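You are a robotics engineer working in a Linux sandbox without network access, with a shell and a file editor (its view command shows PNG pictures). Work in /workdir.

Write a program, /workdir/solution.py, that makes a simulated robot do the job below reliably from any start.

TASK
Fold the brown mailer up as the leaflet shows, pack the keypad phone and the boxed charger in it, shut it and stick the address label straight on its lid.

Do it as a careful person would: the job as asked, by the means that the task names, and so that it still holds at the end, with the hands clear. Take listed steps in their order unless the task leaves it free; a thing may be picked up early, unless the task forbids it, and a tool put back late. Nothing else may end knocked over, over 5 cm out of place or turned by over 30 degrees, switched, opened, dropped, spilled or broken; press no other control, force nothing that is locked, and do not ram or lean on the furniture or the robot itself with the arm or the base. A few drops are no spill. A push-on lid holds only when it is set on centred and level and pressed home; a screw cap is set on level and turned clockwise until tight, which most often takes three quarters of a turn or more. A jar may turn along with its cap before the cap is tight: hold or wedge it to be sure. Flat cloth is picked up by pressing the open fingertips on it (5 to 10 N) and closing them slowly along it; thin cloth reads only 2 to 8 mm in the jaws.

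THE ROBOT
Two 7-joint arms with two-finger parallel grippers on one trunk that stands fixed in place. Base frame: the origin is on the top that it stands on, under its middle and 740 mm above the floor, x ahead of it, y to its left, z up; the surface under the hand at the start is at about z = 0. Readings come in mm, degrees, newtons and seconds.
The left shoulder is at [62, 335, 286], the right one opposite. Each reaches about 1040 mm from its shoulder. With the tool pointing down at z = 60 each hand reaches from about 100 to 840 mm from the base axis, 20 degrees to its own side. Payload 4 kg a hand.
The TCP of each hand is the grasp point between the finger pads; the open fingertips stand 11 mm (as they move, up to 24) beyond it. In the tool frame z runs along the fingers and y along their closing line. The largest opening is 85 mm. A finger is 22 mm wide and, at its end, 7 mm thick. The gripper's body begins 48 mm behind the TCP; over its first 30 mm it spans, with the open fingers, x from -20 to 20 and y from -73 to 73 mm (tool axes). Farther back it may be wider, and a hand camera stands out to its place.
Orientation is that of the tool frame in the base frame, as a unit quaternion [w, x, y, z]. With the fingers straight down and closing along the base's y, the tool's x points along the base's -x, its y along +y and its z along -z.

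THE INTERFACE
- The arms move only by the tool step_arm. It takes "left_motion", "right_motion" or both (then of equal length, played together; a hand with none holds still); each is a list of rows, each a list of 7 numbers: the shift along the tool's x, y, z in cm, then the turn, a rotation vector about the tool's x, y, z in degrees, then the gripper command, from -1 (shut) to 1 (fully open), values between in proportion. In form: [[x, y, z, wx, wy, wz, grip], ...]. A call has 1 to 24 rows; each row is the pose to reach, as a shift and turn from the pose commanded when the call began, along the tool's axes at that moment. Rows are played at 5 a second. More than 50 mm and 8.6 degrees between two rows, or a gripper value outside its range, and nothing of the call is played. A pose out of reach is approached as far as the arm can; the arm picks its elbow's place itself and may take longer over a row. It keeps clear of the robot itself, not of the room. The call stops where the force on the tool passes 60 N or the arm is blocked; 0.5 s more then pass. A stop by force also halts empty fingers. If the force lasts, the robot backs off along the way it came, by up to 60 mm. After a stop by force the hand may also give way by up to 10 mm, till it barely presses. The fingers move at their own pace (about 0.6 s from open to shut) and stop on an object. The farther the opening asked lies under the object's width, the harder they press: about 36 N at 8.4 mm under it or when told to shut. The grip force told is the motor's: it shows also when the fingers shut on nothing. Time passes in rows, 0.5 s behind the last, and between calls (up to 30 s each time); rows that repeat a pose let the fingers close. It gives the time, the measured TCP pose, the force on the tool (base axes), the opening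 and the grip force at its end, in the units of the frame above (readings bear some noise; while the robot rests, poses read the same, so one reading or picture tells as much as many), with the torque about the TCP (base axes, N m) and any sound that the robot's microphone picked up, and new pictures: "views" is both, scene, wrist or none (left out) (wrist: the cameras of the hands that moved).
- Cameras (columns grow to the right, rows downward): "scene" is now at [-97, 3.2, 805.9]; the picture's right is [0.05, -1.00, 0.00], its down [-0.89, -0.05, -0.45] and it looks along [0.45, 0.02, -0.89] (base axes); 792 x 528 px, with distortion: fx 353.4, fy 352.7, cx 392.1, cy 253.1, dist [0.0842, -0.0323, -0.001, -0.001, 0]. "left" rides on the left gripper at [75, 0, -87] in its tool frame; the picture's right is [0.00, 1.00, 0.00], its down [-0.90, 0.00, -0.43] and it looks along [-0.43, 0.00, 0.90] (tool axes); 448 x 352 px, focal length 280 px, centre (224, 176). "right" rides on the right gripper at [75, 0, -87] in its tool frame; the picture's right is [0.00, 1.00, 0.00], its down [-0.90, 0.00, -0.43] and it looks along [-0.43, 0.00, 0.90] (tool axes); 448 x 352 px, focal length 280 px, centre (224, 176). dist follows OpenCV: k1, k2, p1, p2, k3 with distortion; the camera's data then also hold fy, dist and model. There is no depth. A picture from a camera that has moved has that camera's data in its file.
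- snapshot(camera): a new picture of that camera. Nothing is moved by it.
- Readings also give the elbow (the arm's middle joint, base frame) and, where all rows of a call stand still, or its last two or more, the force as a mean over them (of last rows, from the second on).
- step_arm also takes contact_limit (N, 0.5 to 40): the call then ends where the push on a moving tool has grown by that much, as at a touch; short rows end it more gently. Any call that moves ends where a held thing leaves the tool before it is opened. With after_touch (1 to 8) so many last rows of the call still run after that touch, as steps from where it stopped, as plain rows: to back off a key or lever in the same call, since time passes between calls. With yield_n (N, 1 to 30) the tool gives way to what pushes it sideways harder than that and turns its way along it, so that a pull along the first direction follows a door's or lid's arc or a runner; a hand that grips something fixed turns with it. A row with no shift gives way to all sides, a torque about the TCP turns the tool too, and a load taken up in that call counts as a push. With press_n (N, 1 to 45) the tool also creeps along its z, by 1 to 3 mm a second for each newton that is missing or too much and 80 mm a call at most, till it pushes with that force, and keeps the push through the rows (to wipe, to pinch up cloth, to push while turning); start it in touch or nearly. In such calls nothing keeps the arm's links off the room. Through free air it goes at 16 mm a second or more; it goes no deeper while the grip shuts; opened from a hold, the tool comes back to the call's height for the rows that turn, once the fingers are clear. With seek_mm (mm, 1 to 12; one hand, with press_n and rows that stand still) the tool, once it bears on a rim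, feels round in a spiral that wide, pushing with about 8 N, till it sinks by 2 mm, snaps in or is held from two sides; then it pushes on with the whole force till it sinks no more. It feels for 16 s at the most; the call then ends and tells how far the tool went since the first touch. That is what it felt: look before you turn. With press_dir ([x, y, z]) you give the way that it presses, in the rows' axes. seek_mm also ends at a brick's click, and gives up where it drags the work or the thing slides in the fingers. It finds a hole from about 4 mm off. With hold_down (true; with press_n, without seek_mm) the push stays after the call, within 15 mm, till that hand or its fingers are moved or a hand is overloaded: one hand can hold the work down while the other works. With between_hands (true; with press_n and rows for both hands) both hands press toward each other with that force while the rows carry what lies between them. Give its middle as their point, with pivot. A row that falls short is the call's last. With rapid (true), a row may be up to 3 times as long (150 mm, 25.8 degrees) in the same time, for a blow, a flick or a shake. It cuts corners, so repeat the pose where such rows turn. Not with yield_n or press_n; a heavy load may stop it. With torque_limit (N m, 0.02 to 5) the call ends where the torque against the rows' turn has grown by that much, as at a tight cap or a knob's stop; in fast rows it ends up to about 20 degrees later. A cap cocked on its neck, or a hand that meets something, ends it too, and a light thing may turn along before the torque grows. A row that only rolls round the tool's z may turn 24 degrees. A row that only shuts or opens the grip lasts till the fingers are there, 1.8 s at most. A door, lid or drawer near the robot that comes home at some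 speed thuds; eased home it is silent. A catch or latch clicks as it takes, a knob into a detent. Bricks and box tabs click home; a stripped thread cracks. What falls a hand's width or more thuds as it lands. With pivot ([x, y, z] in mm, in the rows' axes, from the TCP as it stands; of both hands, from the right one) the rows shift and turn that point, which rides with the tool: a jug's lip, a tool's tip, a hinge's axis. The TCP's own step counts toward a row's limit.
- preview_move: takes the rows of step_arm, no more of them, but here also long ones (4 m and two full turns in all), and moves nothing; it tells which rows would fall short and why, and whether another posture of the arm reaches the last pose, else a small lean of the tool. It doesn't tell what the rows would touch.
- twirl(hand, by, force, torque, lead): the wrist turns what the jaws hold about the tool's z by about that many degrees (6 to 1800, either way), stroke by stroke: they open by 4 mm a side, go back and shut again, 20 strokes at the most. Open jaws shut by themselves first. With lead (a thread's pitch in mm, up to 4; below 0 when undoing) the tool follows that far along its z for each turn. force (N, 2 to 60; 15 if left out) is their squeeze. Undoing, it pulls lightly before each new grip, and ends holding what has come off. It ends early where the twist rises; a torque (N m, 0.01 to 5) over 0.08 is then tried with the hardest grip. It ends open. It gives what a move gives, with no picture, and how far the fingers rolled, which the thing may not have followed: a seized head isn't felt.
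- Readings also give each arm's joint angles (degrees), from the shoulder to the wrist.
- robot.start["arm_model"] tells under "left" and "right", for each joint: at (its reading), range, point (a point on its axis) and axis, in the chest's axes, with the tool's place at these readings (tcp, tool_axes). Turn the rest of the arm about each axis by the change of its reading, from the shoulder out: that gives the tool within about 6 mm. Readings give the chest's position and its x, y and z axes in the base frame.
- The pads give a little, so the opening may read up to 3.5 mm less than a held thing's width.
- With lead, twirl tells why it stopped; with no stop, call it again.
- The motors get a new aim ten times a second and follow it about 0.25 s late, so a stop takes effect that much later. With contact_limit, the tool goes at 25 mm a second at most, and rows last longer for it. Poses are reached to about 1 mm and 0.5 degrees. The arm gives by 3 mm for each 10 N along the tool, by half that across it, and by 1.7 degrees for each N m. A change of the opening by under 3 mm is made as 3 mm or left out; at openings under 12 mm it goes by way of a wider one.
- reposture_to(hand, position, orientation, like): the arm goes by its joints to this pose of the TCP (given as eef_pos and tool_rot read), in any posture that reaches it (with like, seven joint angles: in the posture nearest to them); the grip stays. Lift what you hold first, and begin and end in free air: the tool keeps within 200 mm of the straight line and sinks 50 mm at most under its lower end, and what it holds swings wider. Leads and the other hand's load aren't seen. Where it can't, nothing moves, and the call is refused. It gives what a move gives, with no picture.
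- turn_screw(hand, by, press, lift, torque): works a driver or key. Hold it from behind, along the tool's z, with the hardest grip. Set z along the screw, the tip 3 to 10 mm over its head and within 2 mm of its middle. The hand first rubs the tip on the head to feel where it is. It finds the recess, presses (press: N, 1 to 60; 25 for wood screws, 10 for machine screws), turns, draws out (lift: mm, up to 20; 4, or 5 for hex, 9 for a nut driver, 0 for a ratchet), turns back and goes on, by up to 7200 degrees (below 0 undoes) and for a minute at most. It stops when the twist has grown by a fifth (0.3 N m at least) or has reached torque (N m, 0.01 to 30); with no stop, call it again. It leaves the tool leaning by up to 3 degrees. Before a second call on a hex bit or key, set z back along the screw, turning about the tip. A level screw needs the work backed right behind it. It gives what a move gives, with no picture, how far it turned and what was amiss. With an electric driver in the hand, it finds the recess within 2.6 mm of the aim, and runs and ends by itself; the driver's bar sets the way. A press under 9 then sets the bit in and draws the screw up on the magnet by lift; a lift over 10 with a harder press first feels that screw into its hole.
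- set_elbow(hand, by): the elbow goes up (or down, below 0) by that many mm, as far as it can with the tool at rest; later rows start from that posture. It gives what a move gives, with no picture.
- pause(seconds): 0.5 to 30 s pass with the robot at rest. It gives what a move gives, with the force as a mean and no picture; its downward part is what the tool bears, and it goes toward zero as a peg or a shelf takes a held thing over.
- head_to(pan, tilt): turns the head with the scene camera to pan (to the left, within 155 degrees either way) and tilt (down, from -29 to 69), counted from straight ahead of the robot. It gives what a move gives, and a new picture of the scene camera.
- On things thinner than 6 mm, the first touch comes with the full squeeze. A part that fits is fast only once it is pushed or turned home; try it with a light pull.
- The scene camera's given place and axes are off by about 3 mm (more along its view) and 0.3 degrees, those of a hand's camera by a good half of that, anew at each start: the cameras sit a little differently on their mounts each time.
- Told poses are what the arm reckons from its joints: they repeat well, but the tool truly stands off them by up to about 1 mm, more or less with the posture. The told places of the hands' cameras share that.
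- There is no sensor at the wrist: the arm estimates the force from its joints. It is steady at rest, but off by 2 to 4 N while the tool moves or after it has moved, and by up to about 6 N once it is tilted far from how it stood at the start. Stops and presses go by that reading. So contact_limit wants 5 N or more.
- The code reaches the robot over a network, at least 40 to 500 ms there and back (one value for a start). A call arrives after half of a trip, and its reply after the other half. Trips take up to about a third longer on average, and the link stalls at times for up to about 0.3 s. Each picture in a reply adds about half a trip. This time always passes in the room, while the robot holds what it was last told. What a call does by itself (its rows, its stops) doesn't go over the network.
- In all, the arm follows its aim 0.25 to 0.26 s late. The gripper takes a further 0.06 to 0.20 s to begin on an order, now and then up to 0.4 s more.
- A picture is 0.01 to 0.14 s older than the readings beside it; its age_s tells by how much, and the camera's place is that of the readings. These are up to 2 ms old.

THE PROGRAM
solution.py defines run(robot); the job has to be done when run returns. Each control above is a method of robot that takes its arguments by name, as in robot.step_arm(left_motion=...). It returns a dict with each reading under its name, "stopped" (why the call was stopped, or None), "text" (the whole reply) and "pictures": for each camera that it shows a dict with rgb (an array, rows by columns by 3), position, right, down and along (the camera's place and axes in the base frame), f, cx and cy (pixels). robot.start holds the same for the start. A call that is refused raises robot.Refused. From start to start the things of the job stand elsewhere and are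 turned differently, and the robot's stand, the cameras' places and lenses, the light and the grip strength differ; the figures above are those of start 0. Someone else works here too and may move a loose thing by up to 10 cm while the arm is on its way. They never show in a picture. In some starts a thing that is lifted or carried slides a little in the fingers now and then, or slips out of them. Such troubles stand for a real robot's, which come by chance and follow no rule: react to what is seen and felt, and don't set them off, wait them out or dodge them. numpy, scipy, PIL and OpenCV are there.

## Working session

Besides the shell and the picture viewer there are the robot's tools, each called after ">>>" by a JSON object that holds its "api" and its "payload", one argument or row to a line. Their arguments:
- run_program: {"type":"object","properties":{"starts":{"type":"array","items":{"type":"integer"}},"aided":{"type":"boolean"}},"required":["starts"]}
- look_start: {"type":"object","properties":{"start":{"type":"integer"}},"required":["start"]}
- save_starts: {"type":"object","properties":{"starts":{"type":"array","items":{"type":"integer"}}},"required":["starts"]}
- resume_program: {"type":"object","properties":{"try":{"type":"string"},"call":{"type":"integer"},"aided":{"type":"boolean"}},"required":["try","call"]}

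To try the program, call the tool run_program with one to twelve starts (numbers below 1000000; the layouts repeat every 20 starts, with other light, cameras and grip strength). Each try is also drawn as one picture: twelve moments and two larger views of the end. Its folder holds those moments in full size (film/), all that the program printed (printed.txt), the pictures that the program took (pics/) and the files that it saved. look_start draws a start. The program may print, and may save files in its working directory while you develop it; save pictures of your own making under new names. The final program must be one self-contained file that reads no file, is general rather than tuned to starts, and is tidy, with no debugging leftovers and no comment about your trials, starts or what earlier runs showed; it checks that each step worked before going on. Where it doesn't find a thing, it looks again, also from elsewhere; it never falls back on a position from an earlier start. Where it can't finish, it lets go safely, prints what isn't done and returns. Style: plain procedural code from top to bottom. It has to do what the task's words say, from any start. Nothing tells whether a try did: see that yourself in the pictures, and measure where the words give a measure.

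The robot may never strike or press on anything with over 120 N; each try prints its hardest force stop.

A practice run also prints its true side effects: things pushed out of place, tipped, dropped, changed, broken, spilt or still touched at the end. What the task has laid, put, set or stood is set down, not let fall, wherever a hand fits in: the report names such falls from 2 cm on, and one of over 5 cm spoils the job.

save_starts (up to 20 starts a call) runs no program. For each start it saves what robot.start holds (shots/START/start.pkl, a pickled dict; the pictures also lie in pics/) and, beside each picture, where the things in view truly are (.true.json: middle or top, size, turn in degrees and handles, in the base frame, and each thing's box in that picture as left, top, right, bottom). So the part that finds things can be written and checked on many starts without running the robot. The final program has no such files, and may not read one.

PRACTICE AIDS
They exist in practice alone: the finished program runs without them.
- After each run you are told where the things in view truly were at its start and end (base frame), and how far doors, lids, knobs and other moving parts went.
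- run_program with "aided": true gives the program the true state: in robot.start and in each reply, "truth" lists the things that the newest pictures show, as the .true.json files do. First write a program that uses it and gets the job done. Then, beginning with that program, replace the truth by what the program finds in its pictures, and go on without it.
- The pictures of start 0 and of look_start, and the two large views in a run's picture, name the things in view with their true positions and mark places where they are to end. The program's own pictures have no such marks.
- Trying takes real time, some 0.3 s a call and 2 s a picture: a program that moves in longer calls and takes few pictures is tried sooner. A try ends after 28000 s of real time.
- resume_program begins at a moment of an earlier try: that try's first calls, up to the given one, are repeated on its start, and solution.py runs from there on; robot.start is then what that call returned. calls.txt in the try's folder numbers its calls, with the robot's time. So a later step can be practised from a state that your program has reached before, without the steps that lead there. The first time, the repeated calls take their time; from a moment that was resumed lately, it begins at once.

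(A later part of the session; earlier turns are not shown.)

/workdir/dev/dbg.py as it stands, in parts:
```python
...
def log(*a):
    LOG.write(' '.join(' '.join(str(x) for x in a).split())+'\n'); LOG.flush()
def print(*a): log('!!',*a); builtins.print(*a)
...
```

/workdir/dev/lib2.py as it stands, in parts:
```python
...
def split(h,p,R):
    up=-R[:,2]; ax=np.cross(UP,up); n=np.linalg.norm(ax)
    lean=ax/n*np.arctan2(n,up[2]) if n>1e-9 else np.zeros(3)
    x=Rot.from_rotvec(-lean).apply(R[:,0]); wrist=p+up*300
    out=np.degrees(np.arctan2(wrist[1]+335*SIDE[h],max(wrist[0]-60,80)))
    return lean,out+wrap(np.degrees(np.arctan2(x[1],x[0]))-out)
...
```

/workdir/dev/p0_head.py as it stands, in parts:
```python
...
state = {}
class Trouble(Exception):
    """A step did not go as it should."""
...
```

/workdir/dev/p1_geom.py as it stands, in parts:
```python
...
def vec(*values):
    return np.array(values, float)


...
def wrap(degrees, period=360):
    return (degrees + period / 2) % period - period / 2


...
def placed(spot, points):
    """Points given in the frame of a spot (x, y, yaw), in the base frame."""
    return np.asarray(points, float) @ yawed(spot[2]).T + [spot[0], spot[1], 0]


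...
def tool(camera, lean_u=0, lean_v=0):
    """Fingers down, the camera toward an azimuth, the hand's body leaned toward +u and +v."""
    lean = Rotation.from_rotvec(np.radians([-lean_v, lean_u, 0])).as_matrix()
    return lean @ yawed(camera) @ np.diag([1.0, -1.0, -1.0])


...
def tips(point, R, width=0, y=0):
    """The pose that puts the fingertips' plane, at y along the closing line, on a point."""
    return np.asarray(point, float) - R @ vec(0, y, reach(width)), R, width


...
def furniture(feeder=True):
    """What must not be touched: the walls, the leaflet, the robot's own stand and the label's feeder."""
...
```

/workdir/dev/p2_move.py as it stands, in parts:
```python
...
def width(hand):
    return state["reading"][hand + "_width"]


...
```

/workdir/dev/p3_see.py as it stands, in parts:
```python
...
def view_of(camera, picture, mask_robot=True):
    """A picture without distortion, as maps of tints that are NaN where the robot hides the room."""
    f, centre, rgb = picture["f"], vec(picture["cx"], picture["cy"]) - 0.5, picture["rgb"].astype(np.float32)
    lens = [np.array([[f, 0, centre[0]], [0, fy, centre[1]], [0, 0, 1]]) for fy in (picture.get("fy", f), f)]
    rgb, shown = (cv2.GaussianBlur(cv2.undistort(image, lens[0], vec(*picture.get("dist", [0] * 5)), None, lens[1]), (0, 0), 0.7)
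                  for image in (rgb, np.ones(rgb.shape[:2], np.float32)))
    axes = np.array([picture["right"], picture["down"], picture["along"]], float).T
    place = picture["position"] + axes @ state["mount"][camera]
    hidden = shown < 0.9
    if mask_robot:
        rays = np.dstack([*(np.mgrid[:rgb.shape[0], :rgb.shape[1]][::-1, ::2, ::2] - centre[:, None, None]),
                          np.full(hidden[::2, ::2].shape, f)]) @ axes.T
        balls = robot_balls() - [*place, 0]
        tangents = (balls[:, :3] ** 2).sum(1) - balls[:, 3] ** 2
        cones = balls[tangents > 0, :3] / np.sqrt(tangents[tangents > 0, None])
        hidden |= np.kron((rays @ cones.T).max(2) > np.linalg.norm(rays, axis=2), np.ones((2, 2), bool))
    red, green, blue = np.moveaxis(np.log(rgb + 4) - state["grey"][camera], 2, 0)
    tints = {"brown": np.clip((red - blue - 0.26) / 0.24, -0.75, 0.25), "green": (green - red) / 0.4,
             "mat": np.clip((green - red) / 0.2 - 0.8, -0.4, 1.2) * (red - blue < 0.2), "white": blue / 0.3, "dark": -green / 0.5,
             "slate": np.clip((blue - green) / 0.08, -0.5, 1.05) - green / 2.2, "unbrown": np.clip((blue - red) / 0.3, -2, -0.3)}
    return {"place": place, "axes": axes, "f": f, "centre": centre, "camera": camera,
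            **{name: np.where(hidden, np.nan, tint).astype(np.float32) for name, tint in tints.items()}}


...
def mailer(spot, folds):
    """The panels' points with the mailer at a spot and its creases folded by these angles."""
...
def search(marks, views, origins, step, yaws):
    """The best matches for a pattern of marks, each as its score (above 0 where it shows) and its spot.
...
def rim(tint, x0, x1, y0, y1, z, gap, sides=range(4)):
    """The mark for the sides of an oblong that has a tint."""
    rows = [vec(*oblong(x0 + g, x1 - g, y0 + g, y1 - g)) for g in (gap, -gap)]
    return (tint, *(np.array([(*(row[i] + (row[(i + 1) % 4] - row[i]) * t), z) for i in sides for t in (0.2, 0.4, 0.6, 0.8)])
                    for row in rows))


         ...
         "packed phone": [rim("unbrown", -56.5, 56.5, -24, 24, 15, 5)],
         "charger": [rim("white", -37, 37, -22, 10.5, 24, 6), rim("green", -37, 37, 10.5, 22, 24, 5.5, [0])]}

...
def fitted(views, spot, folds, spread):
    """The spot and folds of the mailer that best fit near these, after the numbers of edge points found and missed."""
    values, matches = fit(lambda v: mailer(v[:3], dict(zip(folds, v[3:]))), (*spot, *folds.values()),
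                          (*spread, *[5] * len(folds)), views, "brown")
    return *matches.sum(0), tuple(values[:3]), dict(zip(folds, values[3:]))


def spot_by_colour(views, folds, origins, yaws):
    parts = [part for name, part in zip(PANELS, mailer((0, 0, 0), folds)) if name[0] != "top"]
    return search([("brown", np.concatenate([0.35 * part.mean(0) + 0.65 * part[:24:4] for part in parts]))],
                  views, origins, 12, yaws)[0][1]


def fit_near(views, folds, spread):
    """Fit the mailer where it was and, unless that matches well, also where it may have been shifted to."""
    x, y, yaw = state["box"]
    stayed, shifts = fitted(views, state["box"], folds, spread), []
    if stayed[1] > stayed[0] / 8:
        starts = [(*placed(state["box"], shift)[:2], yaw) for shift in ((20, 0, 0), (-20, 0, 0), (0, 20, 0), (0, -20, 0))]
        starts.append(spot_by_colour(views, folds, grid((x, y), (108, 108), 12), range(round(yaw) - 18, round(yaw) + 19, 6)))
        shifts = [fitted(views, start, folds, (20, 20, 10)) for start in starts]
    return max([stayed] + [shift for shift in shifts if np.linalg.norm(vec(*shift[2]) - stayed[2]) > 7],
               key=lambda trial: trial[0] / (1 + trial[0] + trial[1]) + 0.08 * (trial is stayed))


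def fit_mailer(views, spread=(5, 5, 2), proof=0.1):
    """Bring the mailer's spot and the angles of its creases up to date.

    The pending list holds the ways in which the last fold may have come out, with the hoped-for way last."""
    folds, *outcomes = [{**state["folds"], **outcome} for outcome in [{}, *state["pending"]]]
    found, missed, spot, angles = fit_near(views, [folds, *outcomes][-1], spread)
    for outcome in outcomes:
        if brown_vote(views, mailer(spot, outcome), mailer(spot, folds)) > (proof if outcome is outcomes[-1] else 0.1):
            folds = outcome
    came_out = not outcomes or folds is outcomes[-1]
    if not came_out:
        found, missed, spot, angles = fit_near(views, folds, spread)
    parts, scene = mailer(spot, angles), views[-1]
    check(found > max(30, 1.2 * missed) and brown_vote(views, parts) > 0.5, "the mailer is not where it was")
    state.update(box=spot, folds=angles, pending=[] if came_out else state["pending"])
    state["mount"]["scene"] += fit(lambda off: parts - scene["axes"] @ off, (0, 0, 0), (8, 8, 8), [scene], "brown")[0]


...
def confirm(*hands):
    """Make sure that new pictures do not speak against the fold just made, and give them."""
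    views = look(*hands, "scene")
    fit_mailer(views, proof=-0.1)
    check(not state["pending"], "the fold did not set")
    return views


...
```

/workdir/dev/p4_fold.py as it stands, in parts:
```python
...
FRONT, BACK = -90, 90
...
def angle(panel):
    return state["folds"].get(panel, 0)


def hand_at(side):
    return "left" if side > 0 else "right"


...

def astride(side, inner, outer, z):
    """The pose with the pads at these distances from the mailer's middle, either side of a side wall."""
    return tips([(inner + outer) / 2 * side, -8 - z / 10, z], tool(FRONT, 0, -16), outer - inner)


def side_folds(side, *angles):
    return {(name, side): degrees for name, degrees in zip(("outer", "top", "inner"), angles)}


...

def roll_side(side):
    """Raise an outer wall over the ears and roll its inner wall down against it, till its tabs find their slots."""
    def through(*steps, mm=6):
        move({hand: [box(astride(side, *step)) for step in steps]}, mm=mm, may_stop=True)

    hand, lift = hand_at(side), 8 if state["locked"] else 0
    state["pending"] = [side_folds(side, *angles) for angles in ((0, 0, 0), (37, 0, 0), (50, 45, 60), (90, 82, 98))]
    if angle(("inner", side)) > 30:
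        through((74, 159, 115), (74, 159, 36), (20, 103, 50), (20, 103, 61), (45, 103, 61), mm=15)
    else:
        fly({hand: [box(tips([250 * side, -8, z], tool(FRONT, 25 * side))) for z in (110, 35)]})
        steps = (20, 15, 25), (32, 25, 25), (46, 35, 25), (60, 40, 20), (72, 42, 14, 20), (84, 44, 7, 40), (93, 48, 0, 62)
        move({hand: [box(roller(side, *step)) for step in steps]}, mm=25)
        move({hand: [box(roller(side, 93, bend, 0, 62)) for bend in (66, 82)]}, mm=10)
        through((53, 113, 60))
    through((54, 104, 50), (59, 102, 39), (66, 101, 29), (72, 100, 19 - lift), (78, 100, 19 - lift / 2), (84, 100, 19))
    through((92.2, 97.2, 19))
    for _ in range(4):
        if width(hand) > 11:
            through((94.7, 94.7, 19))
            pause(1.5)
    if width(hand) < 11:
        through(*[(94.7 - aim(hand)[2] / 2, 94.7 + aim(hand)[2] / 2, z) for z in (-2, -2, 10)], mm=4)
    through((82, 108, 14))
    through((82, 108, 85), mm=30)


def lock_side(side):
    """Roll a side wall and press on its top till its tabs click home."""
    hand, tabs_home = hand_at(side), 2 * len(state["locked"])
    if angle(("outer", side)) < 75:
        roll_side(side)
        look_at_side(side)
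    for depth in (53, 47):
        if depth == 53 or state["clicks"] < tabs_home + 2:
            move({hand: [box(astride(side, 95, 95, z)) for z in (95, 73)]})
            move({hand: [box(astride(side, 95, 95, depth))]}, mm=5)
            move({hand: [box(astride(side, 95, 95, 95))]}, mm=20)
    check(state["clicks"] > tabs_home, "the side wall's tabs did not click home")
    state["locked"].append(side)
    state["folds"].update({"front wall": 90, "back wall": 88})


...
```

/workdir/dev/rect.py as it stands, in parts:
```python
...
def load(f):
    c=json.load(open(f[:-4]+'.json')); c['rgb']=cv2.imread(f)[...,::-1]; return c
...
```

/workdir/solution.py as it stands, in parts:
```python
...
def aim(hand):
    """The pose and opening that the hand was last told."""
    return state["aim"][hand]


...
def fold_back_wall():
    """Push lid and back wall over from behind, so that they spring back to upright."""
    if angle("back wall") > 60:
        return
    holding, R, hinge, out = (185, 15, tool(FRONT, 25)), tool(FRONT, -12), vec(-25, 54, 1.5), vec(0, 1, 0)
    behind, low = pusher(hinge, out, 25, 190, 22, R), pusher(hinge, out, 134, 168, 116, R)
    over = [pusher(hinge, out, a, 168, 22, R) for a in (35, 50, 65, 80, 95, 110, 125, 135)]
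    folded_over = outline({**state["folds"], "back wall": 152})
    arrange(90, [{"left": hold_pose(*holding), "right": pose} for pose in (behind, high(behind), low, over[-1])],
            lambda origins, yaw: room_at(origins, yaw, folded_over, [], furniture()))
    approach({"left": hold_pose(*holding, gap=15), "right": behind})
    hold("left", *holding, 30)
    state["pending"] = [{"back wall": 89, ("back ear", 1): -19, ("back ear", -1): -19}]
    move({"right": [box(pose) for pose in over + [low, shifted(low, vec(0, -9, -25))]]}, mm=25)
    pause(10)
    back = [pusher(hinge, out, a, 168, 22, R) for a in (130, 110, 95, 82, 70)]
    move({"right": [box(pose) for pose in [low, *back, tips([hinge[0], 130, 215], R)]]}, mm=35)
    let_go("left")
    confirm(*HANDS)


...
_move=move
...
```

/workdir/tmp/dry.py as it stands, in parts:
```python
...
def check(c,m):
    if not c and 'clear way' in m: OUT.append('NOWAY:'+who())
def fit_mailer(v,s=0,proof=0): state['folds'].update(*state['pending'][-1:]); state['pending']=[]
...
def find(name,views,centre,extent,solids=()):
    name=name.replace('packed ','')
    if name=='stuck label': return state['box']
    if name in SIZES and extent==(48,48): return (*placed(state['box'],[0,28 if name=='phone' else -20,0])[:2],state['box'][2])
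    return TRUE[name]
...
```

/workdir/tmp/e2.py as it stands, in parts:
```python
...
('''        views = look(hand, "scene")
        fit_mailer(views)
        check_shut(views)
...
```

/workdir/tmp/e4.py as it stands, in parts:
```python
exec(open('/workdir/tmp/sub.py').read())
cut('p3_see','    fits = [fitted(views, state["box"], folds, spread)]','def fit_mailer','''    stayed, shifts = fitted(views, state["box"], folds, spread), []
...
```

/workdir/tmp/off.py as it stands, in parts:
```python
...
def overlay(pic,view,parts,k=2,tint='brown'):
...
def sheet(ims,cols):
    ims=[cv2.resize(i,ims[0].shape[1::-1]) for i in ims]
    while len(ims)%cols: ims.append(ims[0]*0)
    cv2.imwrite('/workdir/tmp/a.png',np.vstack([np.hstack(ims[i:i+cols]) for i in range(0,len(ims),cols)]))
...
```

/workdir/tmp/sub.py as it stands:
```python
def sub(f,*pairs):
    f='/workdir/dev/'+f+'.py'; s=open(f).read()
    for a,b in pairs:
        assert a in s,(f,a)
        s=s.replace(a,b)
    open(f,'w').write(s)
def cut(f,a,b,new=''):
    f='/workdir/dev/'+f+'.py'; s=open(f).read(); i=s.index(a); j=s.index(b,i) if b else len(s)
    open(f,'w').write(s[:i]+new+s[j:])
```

```bash
cd /workdir && cp -r dev tmp/dev_bak3 && python - <<'E'
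exec(open('/workdir/tmp/sub.py').read())
sub('p3_see',
('''"white": blue / 0.3, "dark": -green / 0.5,
''','''"white": blue / 0.3, "dark": -green / 0.5,
             "band": np.minimum((green - red) / 0.4, (green - blue) / 0.27),
'''),
('rim("green", -37, 37, 10.5, 22, 24, 5.5, [0])','rim("band", -37, 37, 10.5, 22, 24, 5.5, [0])'),
('''    folds, *outcomes = [{**state["folds"], **outcome} for outcome in [{}, *state["pending"]]]
    found, missed, spot, angles = fit_near(views, [folds, *outcomes][-1], spread)
    for outcome in outcomes:
        if brown_vote(views, mailer(spot, outcome), mailer(spot, folds)) > (proof if outcome is outcomes[-1] else 0.1):
            folds = outcome
    came_out = not outcomes or folds is outcomes[-1]
    if not came_out:
        found, missed, spot, angles = fit_near(views, folds, spread)
    parts, scene = mailer(spot, angles), views[-1]
''','''    trials = [fit_near(views, {**state["folds"], **outcome}, spread) for outcome in [{}, *state["pending"]]]
    best = trials[0]
    for trial in trials[1:]:
        if brown_vote(views, mailer(*trial[2:]), mailer(*best[2:])) > (proof if trial is trials[-1] else 0.1):
            best = trial
    found, missed, spot, angles = best
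    parts, scene = mailer(spot, angles), views[-1]
'''),
('pending=[] if came_out else state["pending"])','pending=[] if best is trials[-1] else state["pending"])'))
sub('p4_fold',
('''def astride(side, inner, outer, z):
    """The pose with the pads at these distances from the mailer's middle, either side of a side wall."""
    return tips([(inner + outer) / 2 * side, -8 - z / 10, z], tool(FRONT, 0, -16), outer - inner)
''','''def astride(side, inner, outer, z, lean=0):
    """The pose with the pads at these distances from the mailer's middle, or leaned out about the outer one."""
    R, opening = tool(FRONT, lean * side, -16), outer - inner
    return tips([outer * side, -8 - z / 10, z], R, opening, y=opening / 2 * np.sign(R[0, 1] * side))
'''),
('''    hand, lift = hand_at(side), 8 if state["locked"] else 0
    state["pending"] = [side_folds(side, *angles) for angles in ((0, 0, 0), (37, 0, 0), (50, 45, 60), (90, 82, 98))]
    if angle(("inner", side)) > 30:
        through((74, 159, 115), (74, 159, 36), (20, 103, 50), (20, 103, 61), (45, 103, 61), mm=15)
''','''    hand, half_rolled = hand_at(side), angle(("inner", side)) > 30
    doubt_side(side)
    if half_rolled:
        through((80, 165, 115, 30), (80, 165, 42, 30), (45, 130, 48, 30), (18, 103, 55, 30), (41, 103, 55, 30), mm=15)
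        through((47, 103, 55))
'''),
('''(72, 100, 19 - lift), (78, 100, 19 - lift / 2), (84, 100, 19))''','''(72, 100, 11), (78, 100, 15), (84, 100, 19))'''),
('''    for _ in range(4):
        if width(hand) > 11:
            through((94.7, 94.7, 19))
''','''    for z in (24, 28, 32, 32):
        if width(hand) > 11:
            through((94.7, 94.7, z))
'''),
('''def roll_side(side):''','''def doubt_side(side):
    """Leave it to the next look to tell whether a side wall is flat, raised, half rolled or rolled."""
    state["folds"].update(side_folds(side, 37, 0, 0))
    state["pending"] = [side_folds(side, *angles) for angles in ((0, 0, 0), (50, 52, 48), (90, 82, 98))]


def roll_side(side):'''),
('''    check(state["clicks"] > tabs_home, "the side wall's tabs did not click home")
''','''    if state["clicks"] <= tabs_home:
        doubt_side(side)
        raise Trouble("the side wall's tabs did not click home")
'''))
E
cat > tmp/t4.py <<'E'
import sys,os
exec(open('/workdir/tmp/off.py').read())
import copy,collections
def rd(run,n): return pickle.load(gzip.open(f'{run}/look{n:03d}.pkl'))
def ld(run,n):
    R=[rd(run,n)]
    while len(R)<3 and os.path.exists(f'{run}/look{n-len(R):03d}.pkl'):
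        r=rd(run,n-len(R))
        if 'scene' in r['pictures'] or r['who']!=R[0]['who']: break
        R.insert(0,r)
    V=[]
    for r in R:
        state.update({k:v for k,v in r.items() if k not in('pictures','truth')})
        (c,p),=r['pictures'].items(); V.append(view_of(c,p))
    return V,{e['name']:e for e in r.get('truth') or []}
_v=brown_vote; VV=[]
def brown_vote(v,a,b=None):
    r=_v(v,a,b)
    if b is not None: VV.append(r)
    return r
if __name__=='__main__':
  votes=collections.defaultdict(list); tm=[]
  for run in sorted(g for a in sys.argv[1:] for g in glob.glob('/workdir/runs/'+a)):
    for l in open(run+'/log.txt'):
        if not re.match(r'L\d+ (?!seek)',l): continue
        n=int(l.split()[0][1:]); who=l.split()[1]
        V,T=ld(run,n); ref=vec(*map(float,re.search(r'\[([^]]*)\]',l)[1].split()))
        if not state['pending']: continue
        if 'inner' in str(state['pending']): doubt_side(list(state['pending'][0])[0][1])
        pend=str(list(state['pending'][-1])[0]); VV.clear(); t0=time.process_time()
        try: fit_mailer(V,proof=-.1); r=''
        except Trouble as t: r=str(t)
        tm.append(time.process_time()-t0)
        votes[who+pend].append(VV[-1])
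        e=np.hypot(*(vec(*state['box'][:2])-ref[:2]))
        if r or e>3 or state['pending']: print(run[-3:],n,who,r,vec(*state['box']),ref,T.get('brown mailer',{}).get('centre'),np.round(VV,2).tolist(),state['pending'] and {k:round(state['folds'].get(k,0)) for k in state['pending'][-1]},flush=True)
  for k,v in votes.items(): print(k,np.round(sorted(v)[:4],2).tolist(),len(v))
  print(np.mean(tm),np.max(tm),np.sum(tm))
E
export OMP_NUM_THREADS=1 OPENBLAS_NUM_THREADS=1; (python tmp/t4.py '065_start2[4-8]*' > tmp/o1.txt 2>&1 &  python tmp/t4.py '065_start29*' > tmp/o2.txt 2>&1; wait); cat tmp/o1.txt tmp/o2.txt
```

```text
247 276 lock_side  [337.3 255.7 100.3] [343. 230. 100.] [338.0, 254.0, 2.0] [-0.59, 0.99, -0.89] {('outer', -1): 49, ('top', -1): 55, ('inner', -1): 50}
288 152 fold_back_wall the mailer is not where it was [484.6   0.2 109.9] [485.   0. 110.] [490.0, -1.0, 2.0] [0.93] {'back wall': 30, ('back ear', 1): 0, ('back ear', -1): 0}
raise_endflap [1.0, 1.0, 1.0, 1.0] 6
raise_endfront wall [1.0, 1.0, 1.0, 1.0] 6
raise_lidback wall [0.98, 0.99, 0.99, 0.99] 6
fold_back_wallback wall [0.93, 0.95, 0.96, 0.97] 6
fold_ear('front ear', -1) [0.1599999964237213, 0.3199999928474426, 0.6499999761581421, 0.6499999761581421] 6
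fold_ear('back ear', -1) [0.98, 1.0, 1.0, 1.0] 6
raise_side('outer', -1) [0.8, 0.81, 0.81, 0.81] 6
lock_side('outer', -1) [-0.89, 0.82, 0.83, 0.87] 6
fold_wing('wing', -1) [0.94, 0.95, 0.95, 0.97] 5
fold_ear('front ear', 1) [0.14000000059604645, 0.4699999988079071, 0.5400000214576721, 0.5400000214576721] 5
fold_ear('back ear', 1) [0.96, 1.0, 1.0, 1.0] 5
raise_side('outer', 1) [0.81, 0.82, 0.82, 0.85] 5
lock_side('outer', 1) [0.9, 0.95, 0.99, 1.0] 5
fold_wing('wing', 1) [0.97, 0.99, 1.0, 1.0] 5
bend_lid_backlid [0.82, 0.95, 0.96, 0.96] 5
shutlid [0.94, 0.97, 0.98, 0.99] 5
seenlid [0.33000001311302185, 0.4099999964237213, 0.6399999856948853, 0.7300000190734863] 5
recoverback wall [1.0] 1
1.539524505106383 5.392257122999993 144.71530348000002
296 251 lock_side  [ 516.5 -120.8   89.5] [ 516. -121.   90.] [517.0, -122.0, 2.0] [-0.47, 0.99, -0.93] {('outer', -1): 49, ('top', -1): 55, ('inner', -1): 50}
296 263 recover  [ 513.5 -118.4   91.7] [ 514. -118.   92.] [514.0, -120.0, 2.0] [-0.68, 1.0, -0.95] {('outer', -1): 50, ('top', -1): 52, ('inner', -1): 48}
296 270 fold_side  [ 513.2 -119.8   91.5] [ 513. -120.   91.] [514.0, -120.0, 2.0] [-0.25, 0.97, -0.91] {('outer', -1): 50, ('top', -1): 55, ('inner', -1): 51}
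296 276 fold_side  [ 513.8 -119.5   91.3] [ 514. -120.   91.] [514.0, -121.0, 2.0] [-0.48, 0.99, -0.93] {('outer', -1): 49, ('top', -1): 55, ('inner', -1): 50}
296 305 lock_side  [ 513.4 -134.4   91.3] [ 514. -134.   91.] [514.0, -126.0, 2.0] [-0.57, 0.96, -0.9] {('outer', -1): 47, ('top', -1): 52, ('inner', -1): 48}
296 317 recover  [ 512.2 -130.9   93.7] [ 512. -128.   94.] [511.0, -124.0, 2.0] [-0.71, 0.78, -0.66] {('outer', -1): 48, ('top', -1): 52, ('inner', -1): 48}
296 324 fold_side  [ 510.3 -126.1   93.2] [ 510. -126.   93.] [511.0, -124.0, 2.0] [-0.59, 0.9, -0.95] {('outer', -1): 40, ('top', -1): 52, ('inner', -1): 48}
296 330 fold_side  [ 512.  -134.1   93.1] [ 511. -126.   93.] [511.0, -125.0, 2.0] [-0.56, 0.97, -0.92] {('outer', -1): 48, ('top', -1): 52, ('inner', -1): 48}
296 359 lock_side  [ 511.5 -165.3   93.5] [ 511. -165.   93.] [512.0, -163.0, 12.0] [-0.05, 0.53, -0.95] {('outer', -1): 49, ('top', -1): 52, ('inner', -1): 48}
raise_endfront wall [1.0, 1.0, 1.0, 1.0] 6
raise_endflap [0.99, 1.0, 1.0, 1.0] 6
raise_lidback wall [0.98, 0.98, 0.99, 0.99] 6
fold_back_wallback wall [0.94, 0.97, 0.97, 0.97] 6
fold_ear('front ear', -1) [0.1899999976158142, 0.2199999988079071, 0.47999998927116394, 0.5899999737739563] 6
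fold_ear('back ear', -1) [1.0, 1.0, 1.0, 1.0] 6
raise_side('outer', -1) [0.8, 0.8, 0.81, 0.82] 6
lock_side('outer', -1) [-0.95, -0.93, -0.9, 0.83] 8
fold_wing('wing', -1) [0.92, 0.92, 0.94, 0.96] 5
fold_ear('front ear', 1) [0.4300000071525574, 0.5400000214576721, 0.6299999952316284, 0.7300000190734863] 5
fold_ear('back ear', 1) [0.77, 1.0, 1.0, 1.0] 5
raise_side('outer', 1) [0.83, 0.84, 0.84, 0.85] 5
lock_side('outer', 1) [0.95, 0.99, 1.0, 1.0] 5
fold_wing('wing', 1) [0.96, 0.97, 0.98, 0.99] 5
bend_lid_backlid [0.89, 0.91, 0.93, 0.96] 5
shutlid [0.96, 1.0, 1.0, 1.0] 4
seenlid [0.6800000071525574, 0.8399999737739563, 0.9100000262260437, 0.9200000166893005] 4
recover('outer', -1) [-0.95, -0.66] 2
fold_side('outer', -1) [-0.95, -0.93, -0.92, -0.91] 4
1.6308708893232329 5.4994693330000075 161.45621804300006
```

```bash
cd /workdir && python - <<'E'
exec(open('/workdir/tmp/sub.py').read())
sub('p3_see',
('''    trials = [fit_near(views, {**state["folds"], **outcome}, spread) for outcome in [{}, *state["pending"]]]
    best = trials[0]
    for trial in trials[1:]:
        if brown_vote(views, mailer(*trial[2:]), mailer(*best[2:])) > (proof if trial is trials[-1] else 0.1):
            best = trial
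    found, missed, spot, angles = best
''','''    outcomes = [{**state["folds"], **outcome} for outcome in [{}, *state["pending"]]]
    trials = [fit_near(views, folds, spread) for folds in outcomes]
    shapes = [mailer(max(trials, key=match)[2], folds) for folds in outcomes]
    best, last = 0, len(outcomes) - 1
    for k in range(1, last + 1):
        if brown_vote(views, shapes[k], shapes[best]) > (proof if k == last else 0.1):
            best = k
    found, missed, spot, angles = trials[best]
'''),
('pending=[] if best is trials[-1] else state["pending"])','pending=[] if best == last else state["pending"])'),
('''key=lambda trial: trial[0] / (1 + trial[0] + trial[1]) + 0.08 * (trial is stayed))''','''key=lambda trial: match(trial) + 0.08 * (trial is stayed))'''),
('''def spot_by_colour(''','''def match(trial):
    """The share of a fitted outline that lies on edges."""
    return trial[0] / (1 + trial[0] + trial[1])


def spot_by_colour('''))
E
export OMP_NUM_THREADS=1 OPENBLAS_NUM_THREADS=1; (python tmp/t4.py '065_start2[4-8]*' > tmp/o1.txt 2>&1 &  python tmp/t4.py '065_start29*' > tmp/o2.txt 2>&1; wait); cat tmp/o1.txt tmp/o2.txt | cut -c1-200 | grep -v '^296 3'; grep -B3 -A22 'not where it was' runs/065_start288/log.txt | cut -c1-220 | grep -E '^(L|!!)'
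```

```text
247 276 lock_side  [337.3 255.7 100.3] [343. 230. 100.] [338.0, 254.0, 2.0] [-0.57, 0.94, -0.94] {('outer', -1): 49, ('top', -1): 55, ('inner', -1): 50}
288 152 fold_back_wall the mailer is not where it was [484.6   0.2 109.9] [485.   0. 110.] [490.0, -1.0, 2.0] [0.97] {'back wall': 30, ('back ear', 1): 0, ('back ear', -1): 0}
raise_endflap [1.0, 1.0, 1.0, 1.0] 6
raise_endfront wall [1.0, 1.0, 1.0, 1.0] 6
raise_lidback wall [0.92, 0.95, 0.95, 0.96] 6
fold_back_wallback wall [0.93, 0.96, 0.97, 0.97] 6
fold_ear('front ear', -1) [0.95, 1.0, 1.0, 1.0] 6
fold_ear('back ear', -1) [0.74, 0.84, 0.87, 0.95] 6
raise_side('outer', -1) [0.77, 0.82, 0.83, 0.83] 6
lock_side('outer', -1) [-0.94, 0.98, 0.99, 1.0] 6
fold_wing('wing', -1) [0.93, 0.94, 0.94, 0.94] 5
fold_ear('front ear', 1) [0.98, 0.99, 1.0, 1.0] 5
fold_ear('back ear', 1) [0.92, 0.99, 1.0, 1.0] 5
raise_side('outer', 1) [0.74, 0.84, 0.87, 0.87] 5
lock_side('outer', 1) [0.89, 0.93, 0.98, 0.99] 5
fold_wing('wing', 1) [0.97, 0.99, 1.0, 1.0] 5
bend_lid_backlid [0.3, 0.94, 0.95, 0.97] 5
shutlid [0.55, 0.66, 0.74, 0.75] 5
seenlid [1.0, 1.0, 1.0, 1.0] 5
recoverback wall [1.0] 1
1.5755596003191492 5.754490037000011 148.10260243000002
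296 251 lock_side  [ 516.5 -120.8   89.5] [ 516. -121.   90.] [517.0, -122.0, 2.0] [-0.46, 0.95, -0.93] {('outer', -1): 49, ('top', -1): 55, ('inner', -1): 50}
296 263 recover  [ 513.5 -118.4   91.7] [ 514. -118.   92.] [514.0, -120.0, 2.0] [-0.68, 1.0, -0.94] {('outer', -1): 50, ('top', -1): 52, ('inner', -1): 48}
296 270 fold_side  [ 513.2 -119.8   91.5] [ 513. -120.   91.] [514.0, -120.0, 2.0] [-0.25, 0.97, -0.89] {('outer', -1): 50, ('top', -1): 55, ('inner', -1): 51}
296 276 fold_side  [ 513.8 -119.5   91.3] [ 514. -120.   91.] [514.0, -121.0, 2.0] [-0.48, 0.94, -0.93] {('outer', -1): 49, ('top', -1): 55, ('inner', -1): 50}
raise_endfront wall [0.99, 1.0, 1.0, 1.0] 6
raise_endflap [0.99, 1.0, 1.0, 1.0] 6
raise_lidback wall [0.9, 0.97, 0.97, 0.98] 6
fold_back_wallback wall [0.93, 0.95, 0.95, 0.95] 6
fold_ear('front ear', -1) [0.99, 0.99, 1.0, 1.0] 6
fold_ear('back ear', -1) [0.74, 0.82, 0.88, 0.95] 6
raise_side('outer', -1) [0.72, 0.82, 0.83, 0.84] 6
lock_side('outer', -1) [-0.97, -0.95, -0.93, 0.98] 8
fold_wing('wing', -1) [0.91, 0.91, 0.92, 0.93] 5
fold_ear('front ear', 1) [0.99, 1.0, 1.0, 1.0] 5
fold_ear('back ear', 1) [1.0, 1.0, 1.0, 1.0] 5
raise_side('outer', 1) [0.84, 0.86, 0.88, 0.88] 5
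lock_side('outer', 1) [0.95, 0.98, 1.0, 1.0] 5
fold_wing('wing', 1) [0.97, 0.98, 0.99, 0.99] 5
bend_lid_backlid [0.66, 0.68, 0.79, 0.8] 5
shutlid [0.55, 0.64, 0.65, 0.73] 4
seenlid [1.0, 1.0, 1.0, 1.0] 4
recover('outer', -1) [-0.97, -0.94] 2
fold_side('outer', -1) [-0.98, -0.95, -0.93, -0.89] 4
1.6590574620707066 5.759804750000001 164.24668874499994
!! m148 let_go ['left hand out of reach, approached as far as the arm can: row 1']
L152 fold_back_wall [485. 0. 110.] err[-5.4 1.2 -1.1] 174:154 V0.97 FW79 TF83 BW30/91 ?RBE=-20
!! Trying again: the mailer is not where it was
!! m153 withdraw ['left hand out of reach, approached as far as the arm can: row 1']
!! m155 withdraw ['left hand out of reach, approached as far as the arm can: row 1']
L166 recover [492. 2. 111.] err[1.9 2.9 0.4] 224:4 V1.00 A0.96 FW80 TF82 BW92 RBE-20 LBE-20
L170 slide [492. -1. 111.] err[2.2 0.1 0.1] 176:5 A0.96 FW79 TF83 BW90 RBE-20 LBE-20
```

```bash
cd /workdir && cat > tmp/t5.py <<'E'
exec(open('/workdir/tmp/t4.py').read().split("if __name__")[0])
run='/workdir/runs/065_start288'; V,T=ld(run,152)
folds={**state['folds'],**state['pending'][-1]}
print(state['box'],folds,T['brown mailer'])
for d in ((0,0,0),(20,0,0),(-20,0,0),(0,20,0),(0,-20,0)):
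    t=fitted(V,(*placed(state['box'],d)[:2],state['box'][2]),folds,(5,5,2) if not any(d) else (20,20,10)); print(d,t[:2],vec(*t[2]),{k:round(v) for k,v in t[3].items()})
t=fitted(V,state['box'],folds,(5,5,2))
ims=[overlay(rd(run,n)['pictures'][v['camera']],v,mailer(*t[2:]),k=1.4) for n,v in zip((150,151,152),V)]
sheet(ims,3)
print({k:e.get('now') for k,e in T.items()})
E
python tmp/t5.py
```

```text
(np.float64(484.63760687835855), np.float64(0.19677886571102454), np.float64(109.91433449248353)) {'front wall': np.float64(78.75602344095763), 'flap': np.float64(82.73578751990205), 'back wall': 89, ('back ear', 1): -19, ('back ear', -1): -19} {'name': 'brown mailer', 'centre': [490.0, -1.0, 2.0], 'size': [196.0, 108.0, 3.0], 'yaw': 111.0, 'tilt': 0, 'foot_top_z': [0.0, 3.0]}
(0, 0, 0) (np.int64(174), np.int64(154)) [490.4   0.9 111.4] {'front wall': 76, 'flap': 83, 'back wall': 87, ('back ear', 1): -17, ('back ear', -1): -18}
(20, 0, 0) (np.int64(101), np.int64(224)) [479.1  12.6 110. ] {'front wall': 75, 'flap': 83, 'back wall': 89, ('back ear', 1): -18, ('back ear', -1): -19}
(-20, 0, 0) (np.int64(147), np.int64(177)) [494.4  -4.6 111.8] {'front wall': 76, 'flap': 83, 'back wall': 87, ('back ear', 1): -16, ('back ear', -1): -22}
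(0, 20, 0) (np.int64(28), np.int64(291)) [467.2  -6.4 107.9] {'front wall': 79, 'flap': 83, 'back wall': 89, ('back ear', 1): -19, ('back ear', -1): -19}
(0, -20, 0) (np.int64(69), np.int64(257)) [505.3   6.7 111.3] {'front wall': 79, 'flap': 83, 'back wall': 87, ('back ear', 1): -17, ('back ear', -1): -19}
{'brown mailer': None, 'keypad phone': None, 'brown mailer inside': None, 'boxed charger': None, 'address label': None, 'brown mailer right inner wall': 0.7, 'brown mailer right wall top': -0.7, 'brown mailer right outer wall': 0.1, 'brown mailer right back ear': -20.1, 'brown mailer right front ear': -0.7, 'brown mailer right lid wing': 0.2, 'brown mailer tuck flap': 81.7, 'brown mailer lid': 1.5, 'brown mailer left lid wing': 0.3, 'brown mailer back wall': 91.1, 'brown mailer front wall': 77.6}
```

View /workdir/tmp/a.png

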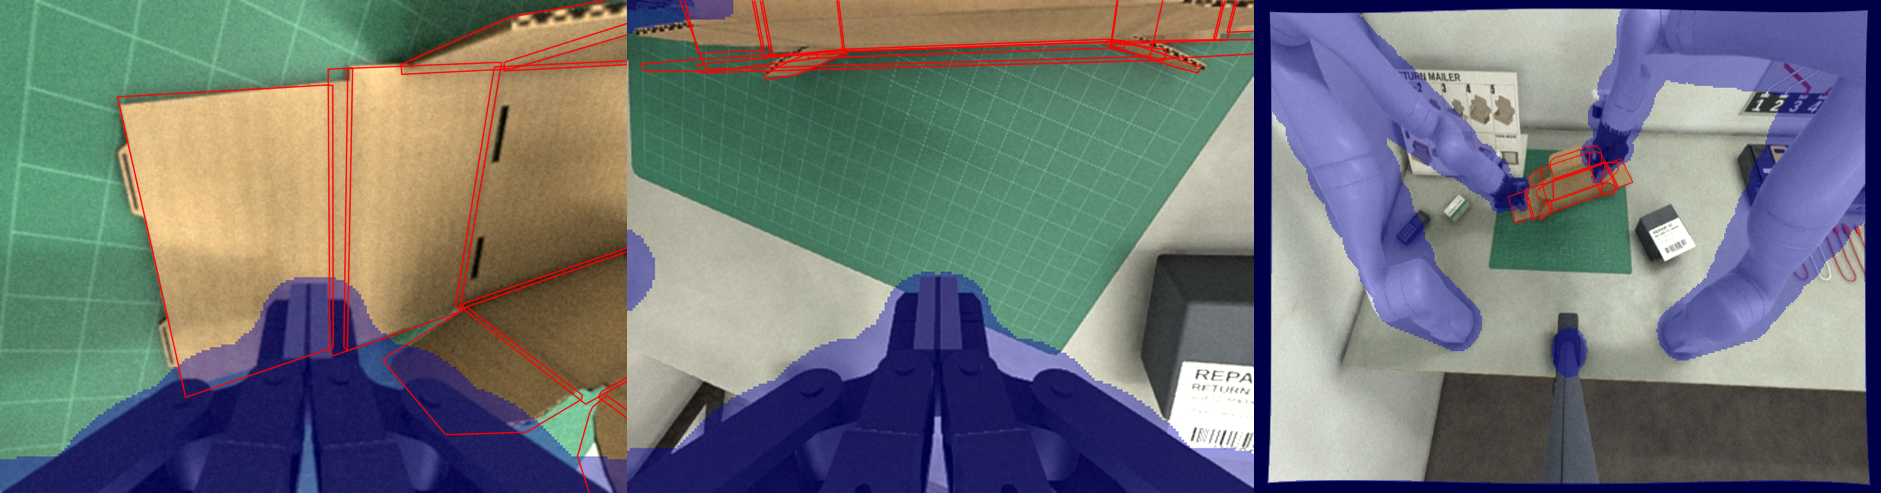

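```bash
cd /workdir && grep -h '^L.*fold_back_wall' runs/06[45]*/log.txt | grep -o ' BW[0-9/]*' | tr '\n' ' '; python - <<'E'
exec(open('/workdir/tmp/sub.py').read())
sub('p3_see',
('def fit_mailer(views, spread=(5, 5, 2), proof=0.1):','def fit_mailer(views, spread=(5, 5, 2)):'),
('> (proof if k == last else 0.1):','> 0.1:'),
('''    best, last = 0, len(outcomes) - 1
    for k in range(1, last + 1):
''','''    best = 0
    for k in range(1, len(shapes)):
'''),
('pending=[] if best == last else state["pending"])','pending=state["pending"] if best < len(shapes) - 1 else [])'),
('''    """Make sure that new pictures do not speak against the fold just made, and give them."""''','''    """Make sure that new pictures bear out the fold just made, and give them."""'''),
('fit_mailer(views, proof=-0.1)','fit_mailer(views)'))
E
sed -i 's/fit_mailer(V,proof=-.1)/fit_mailer(V)/' tmp/t4.py
cat > tmp/c2.py <<'E'
exec(open('/workdir/tmp/t4.py').read().split("if __name__")[0])
_c=convincing; C=[]
def convincing(s,a,b):
    r=_c(s,a,b); C.append((r,round(float((a-3*b)*(1+s))),round(float(s),2),int(a),int(b))); return r
for f in sorted(glob.glob('/workdir/runs/'+sys.argv[1]+'/log.txt')):
    d=f[:-8]
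    for l in open(f):
        m=re.match(r'F(\d+) (pick|look_inside|seek) charger',l)
        if not m: continue
        n=int(m[1]); V,T=ld(d,n); 
        if m[2]!='seek': V=V[-1:]
        if 'boxed charger' not in T: continue
        sp=tsp(T,'boxed charger'); C.clear()
        r=find('charger',V,sp,(30,30)) if m[2]!='seek' else find('charger',V,(340,180),(300,520),furniture())
        e=r and vec(r[0]-sp[0],r[1]-sp[1],wrap(r[2]-sp[2]))
        sc=sorted(set(c[2] for c in C))
        if r is None or abs(e).max()>4 or max(C)[2]<.35: print(d[-12:],n,m[2],e,max(C),'OLD',l.strip()[-45:])
print('ok')
E
export OMP_NUM_THREADS=1 OPENBLAS_NUM_THREADS=1; (python tmp/c2.py '064_*' > tmp/o1.txt 2>&1 &  python tmp/c2.py '065_*' > tmp/o2.txt 2>&1; wait); cat tmp/o1.txt tmp/o2.txt | cut -c1-200
```

```text
 BW28  BW90  BW27  BW90  BW26  BW90  BW30  BW88/91  BW28  BW90  BW29  BW90  BW28  BW88  BW29  BW87/91  BW26  BW89  BW28  BW90  BW26  BW90  BW29  BW88/92  BW26  BW90  BW30  BW89  BW31  BW88  BW28  BW90  BW29  BW88/91  BW30  BW30/91  BW28  BW91  BW29  BW88/92  BW28  BW90/93  BW27  BW90  BW28  BW90  BW29  BW89/93 064_start247 18 seek None (np.False_, 20, 0.4, 14, 0) OLD F18 seek charger None 0.40 14:0 None
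064_start259 18 seek None (np.False_, 16, 0.43, 14, 1) OLD F18 seek charger None 0.43 14:1 None
064_start259 23 seek None (np.False_, 7, 0.14, 6, 0) OLD F23 seek charger None 0.30 9:5 None
ok
065_start247 18 seek None (np.False_, 20, 0.4, 14, 0) OLD F18 seek charger None 0.40 14:0 None
ok
```

```bash
cd /workdir && python - <<'E'
exec(open('/workdir/tmp/sub.py').read())
sub('p4_fold',('{"back wall": 89, ("back ear", 1)','{"back wall": 90, ("back ear", 1)'))
E
cat dev/upto.sh; dev/upto.sh 13; cat > tmp/abort.py <<'E'

_move2=move
def move(ways,*a,**k):
    f=sys._getframe(1)
    if f.f_code.co_name=='through':
        (h,way),=ways.items(); y=state['mat'][1]
        if h==('left' if -10<y<100 else 'right') and not D.get('aborted'):
            if way[-1][2]<10: D['skip']=1; return
            if D.get('skip') and way[-1][0][2]>80: D['aborted']=1
        r=_move(ways,*a,**k)
        if aim(h)[2]<10 or D.get('aborted')==1 and way[-1][2]>50:
            T(f"roll g{state['reading'][h+'_gripper_force']}",h)
        return r
    return _move(ways,*a,**k)
E
cat tmp/abort.py >> solution.py; python -c "
import ast;ast.parse(open('/workdir/solution.py').read())"; tail -25 solution.py
```

```text
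#!/bin/bash
cd /workdir; echo "STEPS=ALL[:$1+1]" > dev/drv.py; dev/mk.sh dev/drv.py; python -c "import ast;ast.parse(open('solution.py').read())"
def T(tag,cam='scene',*names):
    D['fresh']=set(); call('snapshot',camera=cam); e=TR.get('brown mailer')
    log(f"T{D['n']}",tag,' '.join(f"{short(k)}{TR[tname(k)]['now']:.0f}" for k in PANELS if tname(k) in D['fresh'] and abs(TR[tname(k)].get('now',0))>4),terr(state['box'],'brown mailer'))

_move=move
def move(ways,*a,**k):
    r=_move(ways,*a,**k); f=sys._getframe(1).f_code.co_name
    for h in ways:
        if f=='through' and aim(h)[2]<10: T(f"roll g{state['reading'][h+'_gripper_force']}",h)
    return r
STEPS=ALL[:13+1]

_move2=move
def move(ways,*a,**k):
    f=sys._getframe(1)
    if f.f_code.co_name=='through':
        (h,way),=ways.items(); y=state['mat'][1]
        if h==('left' if -10<y<100 else 'right') and not D.get('aborted'):
            if way[-1][2]<10: D['skip']=1; return
            if D.get('skip') and way[-1][0][2]>80: D['aborted']=1
        r=_move(ways,*a,**k)
        if aim(h)[2]<10 or D.get('aborted')==1 and way[-1][2]>50:
            T(f"roll g{state['reading'][h+'_gripper_force']}",h)
        return r
    return _move(ways,*a,**k)
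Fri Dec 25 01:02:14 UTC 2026
```

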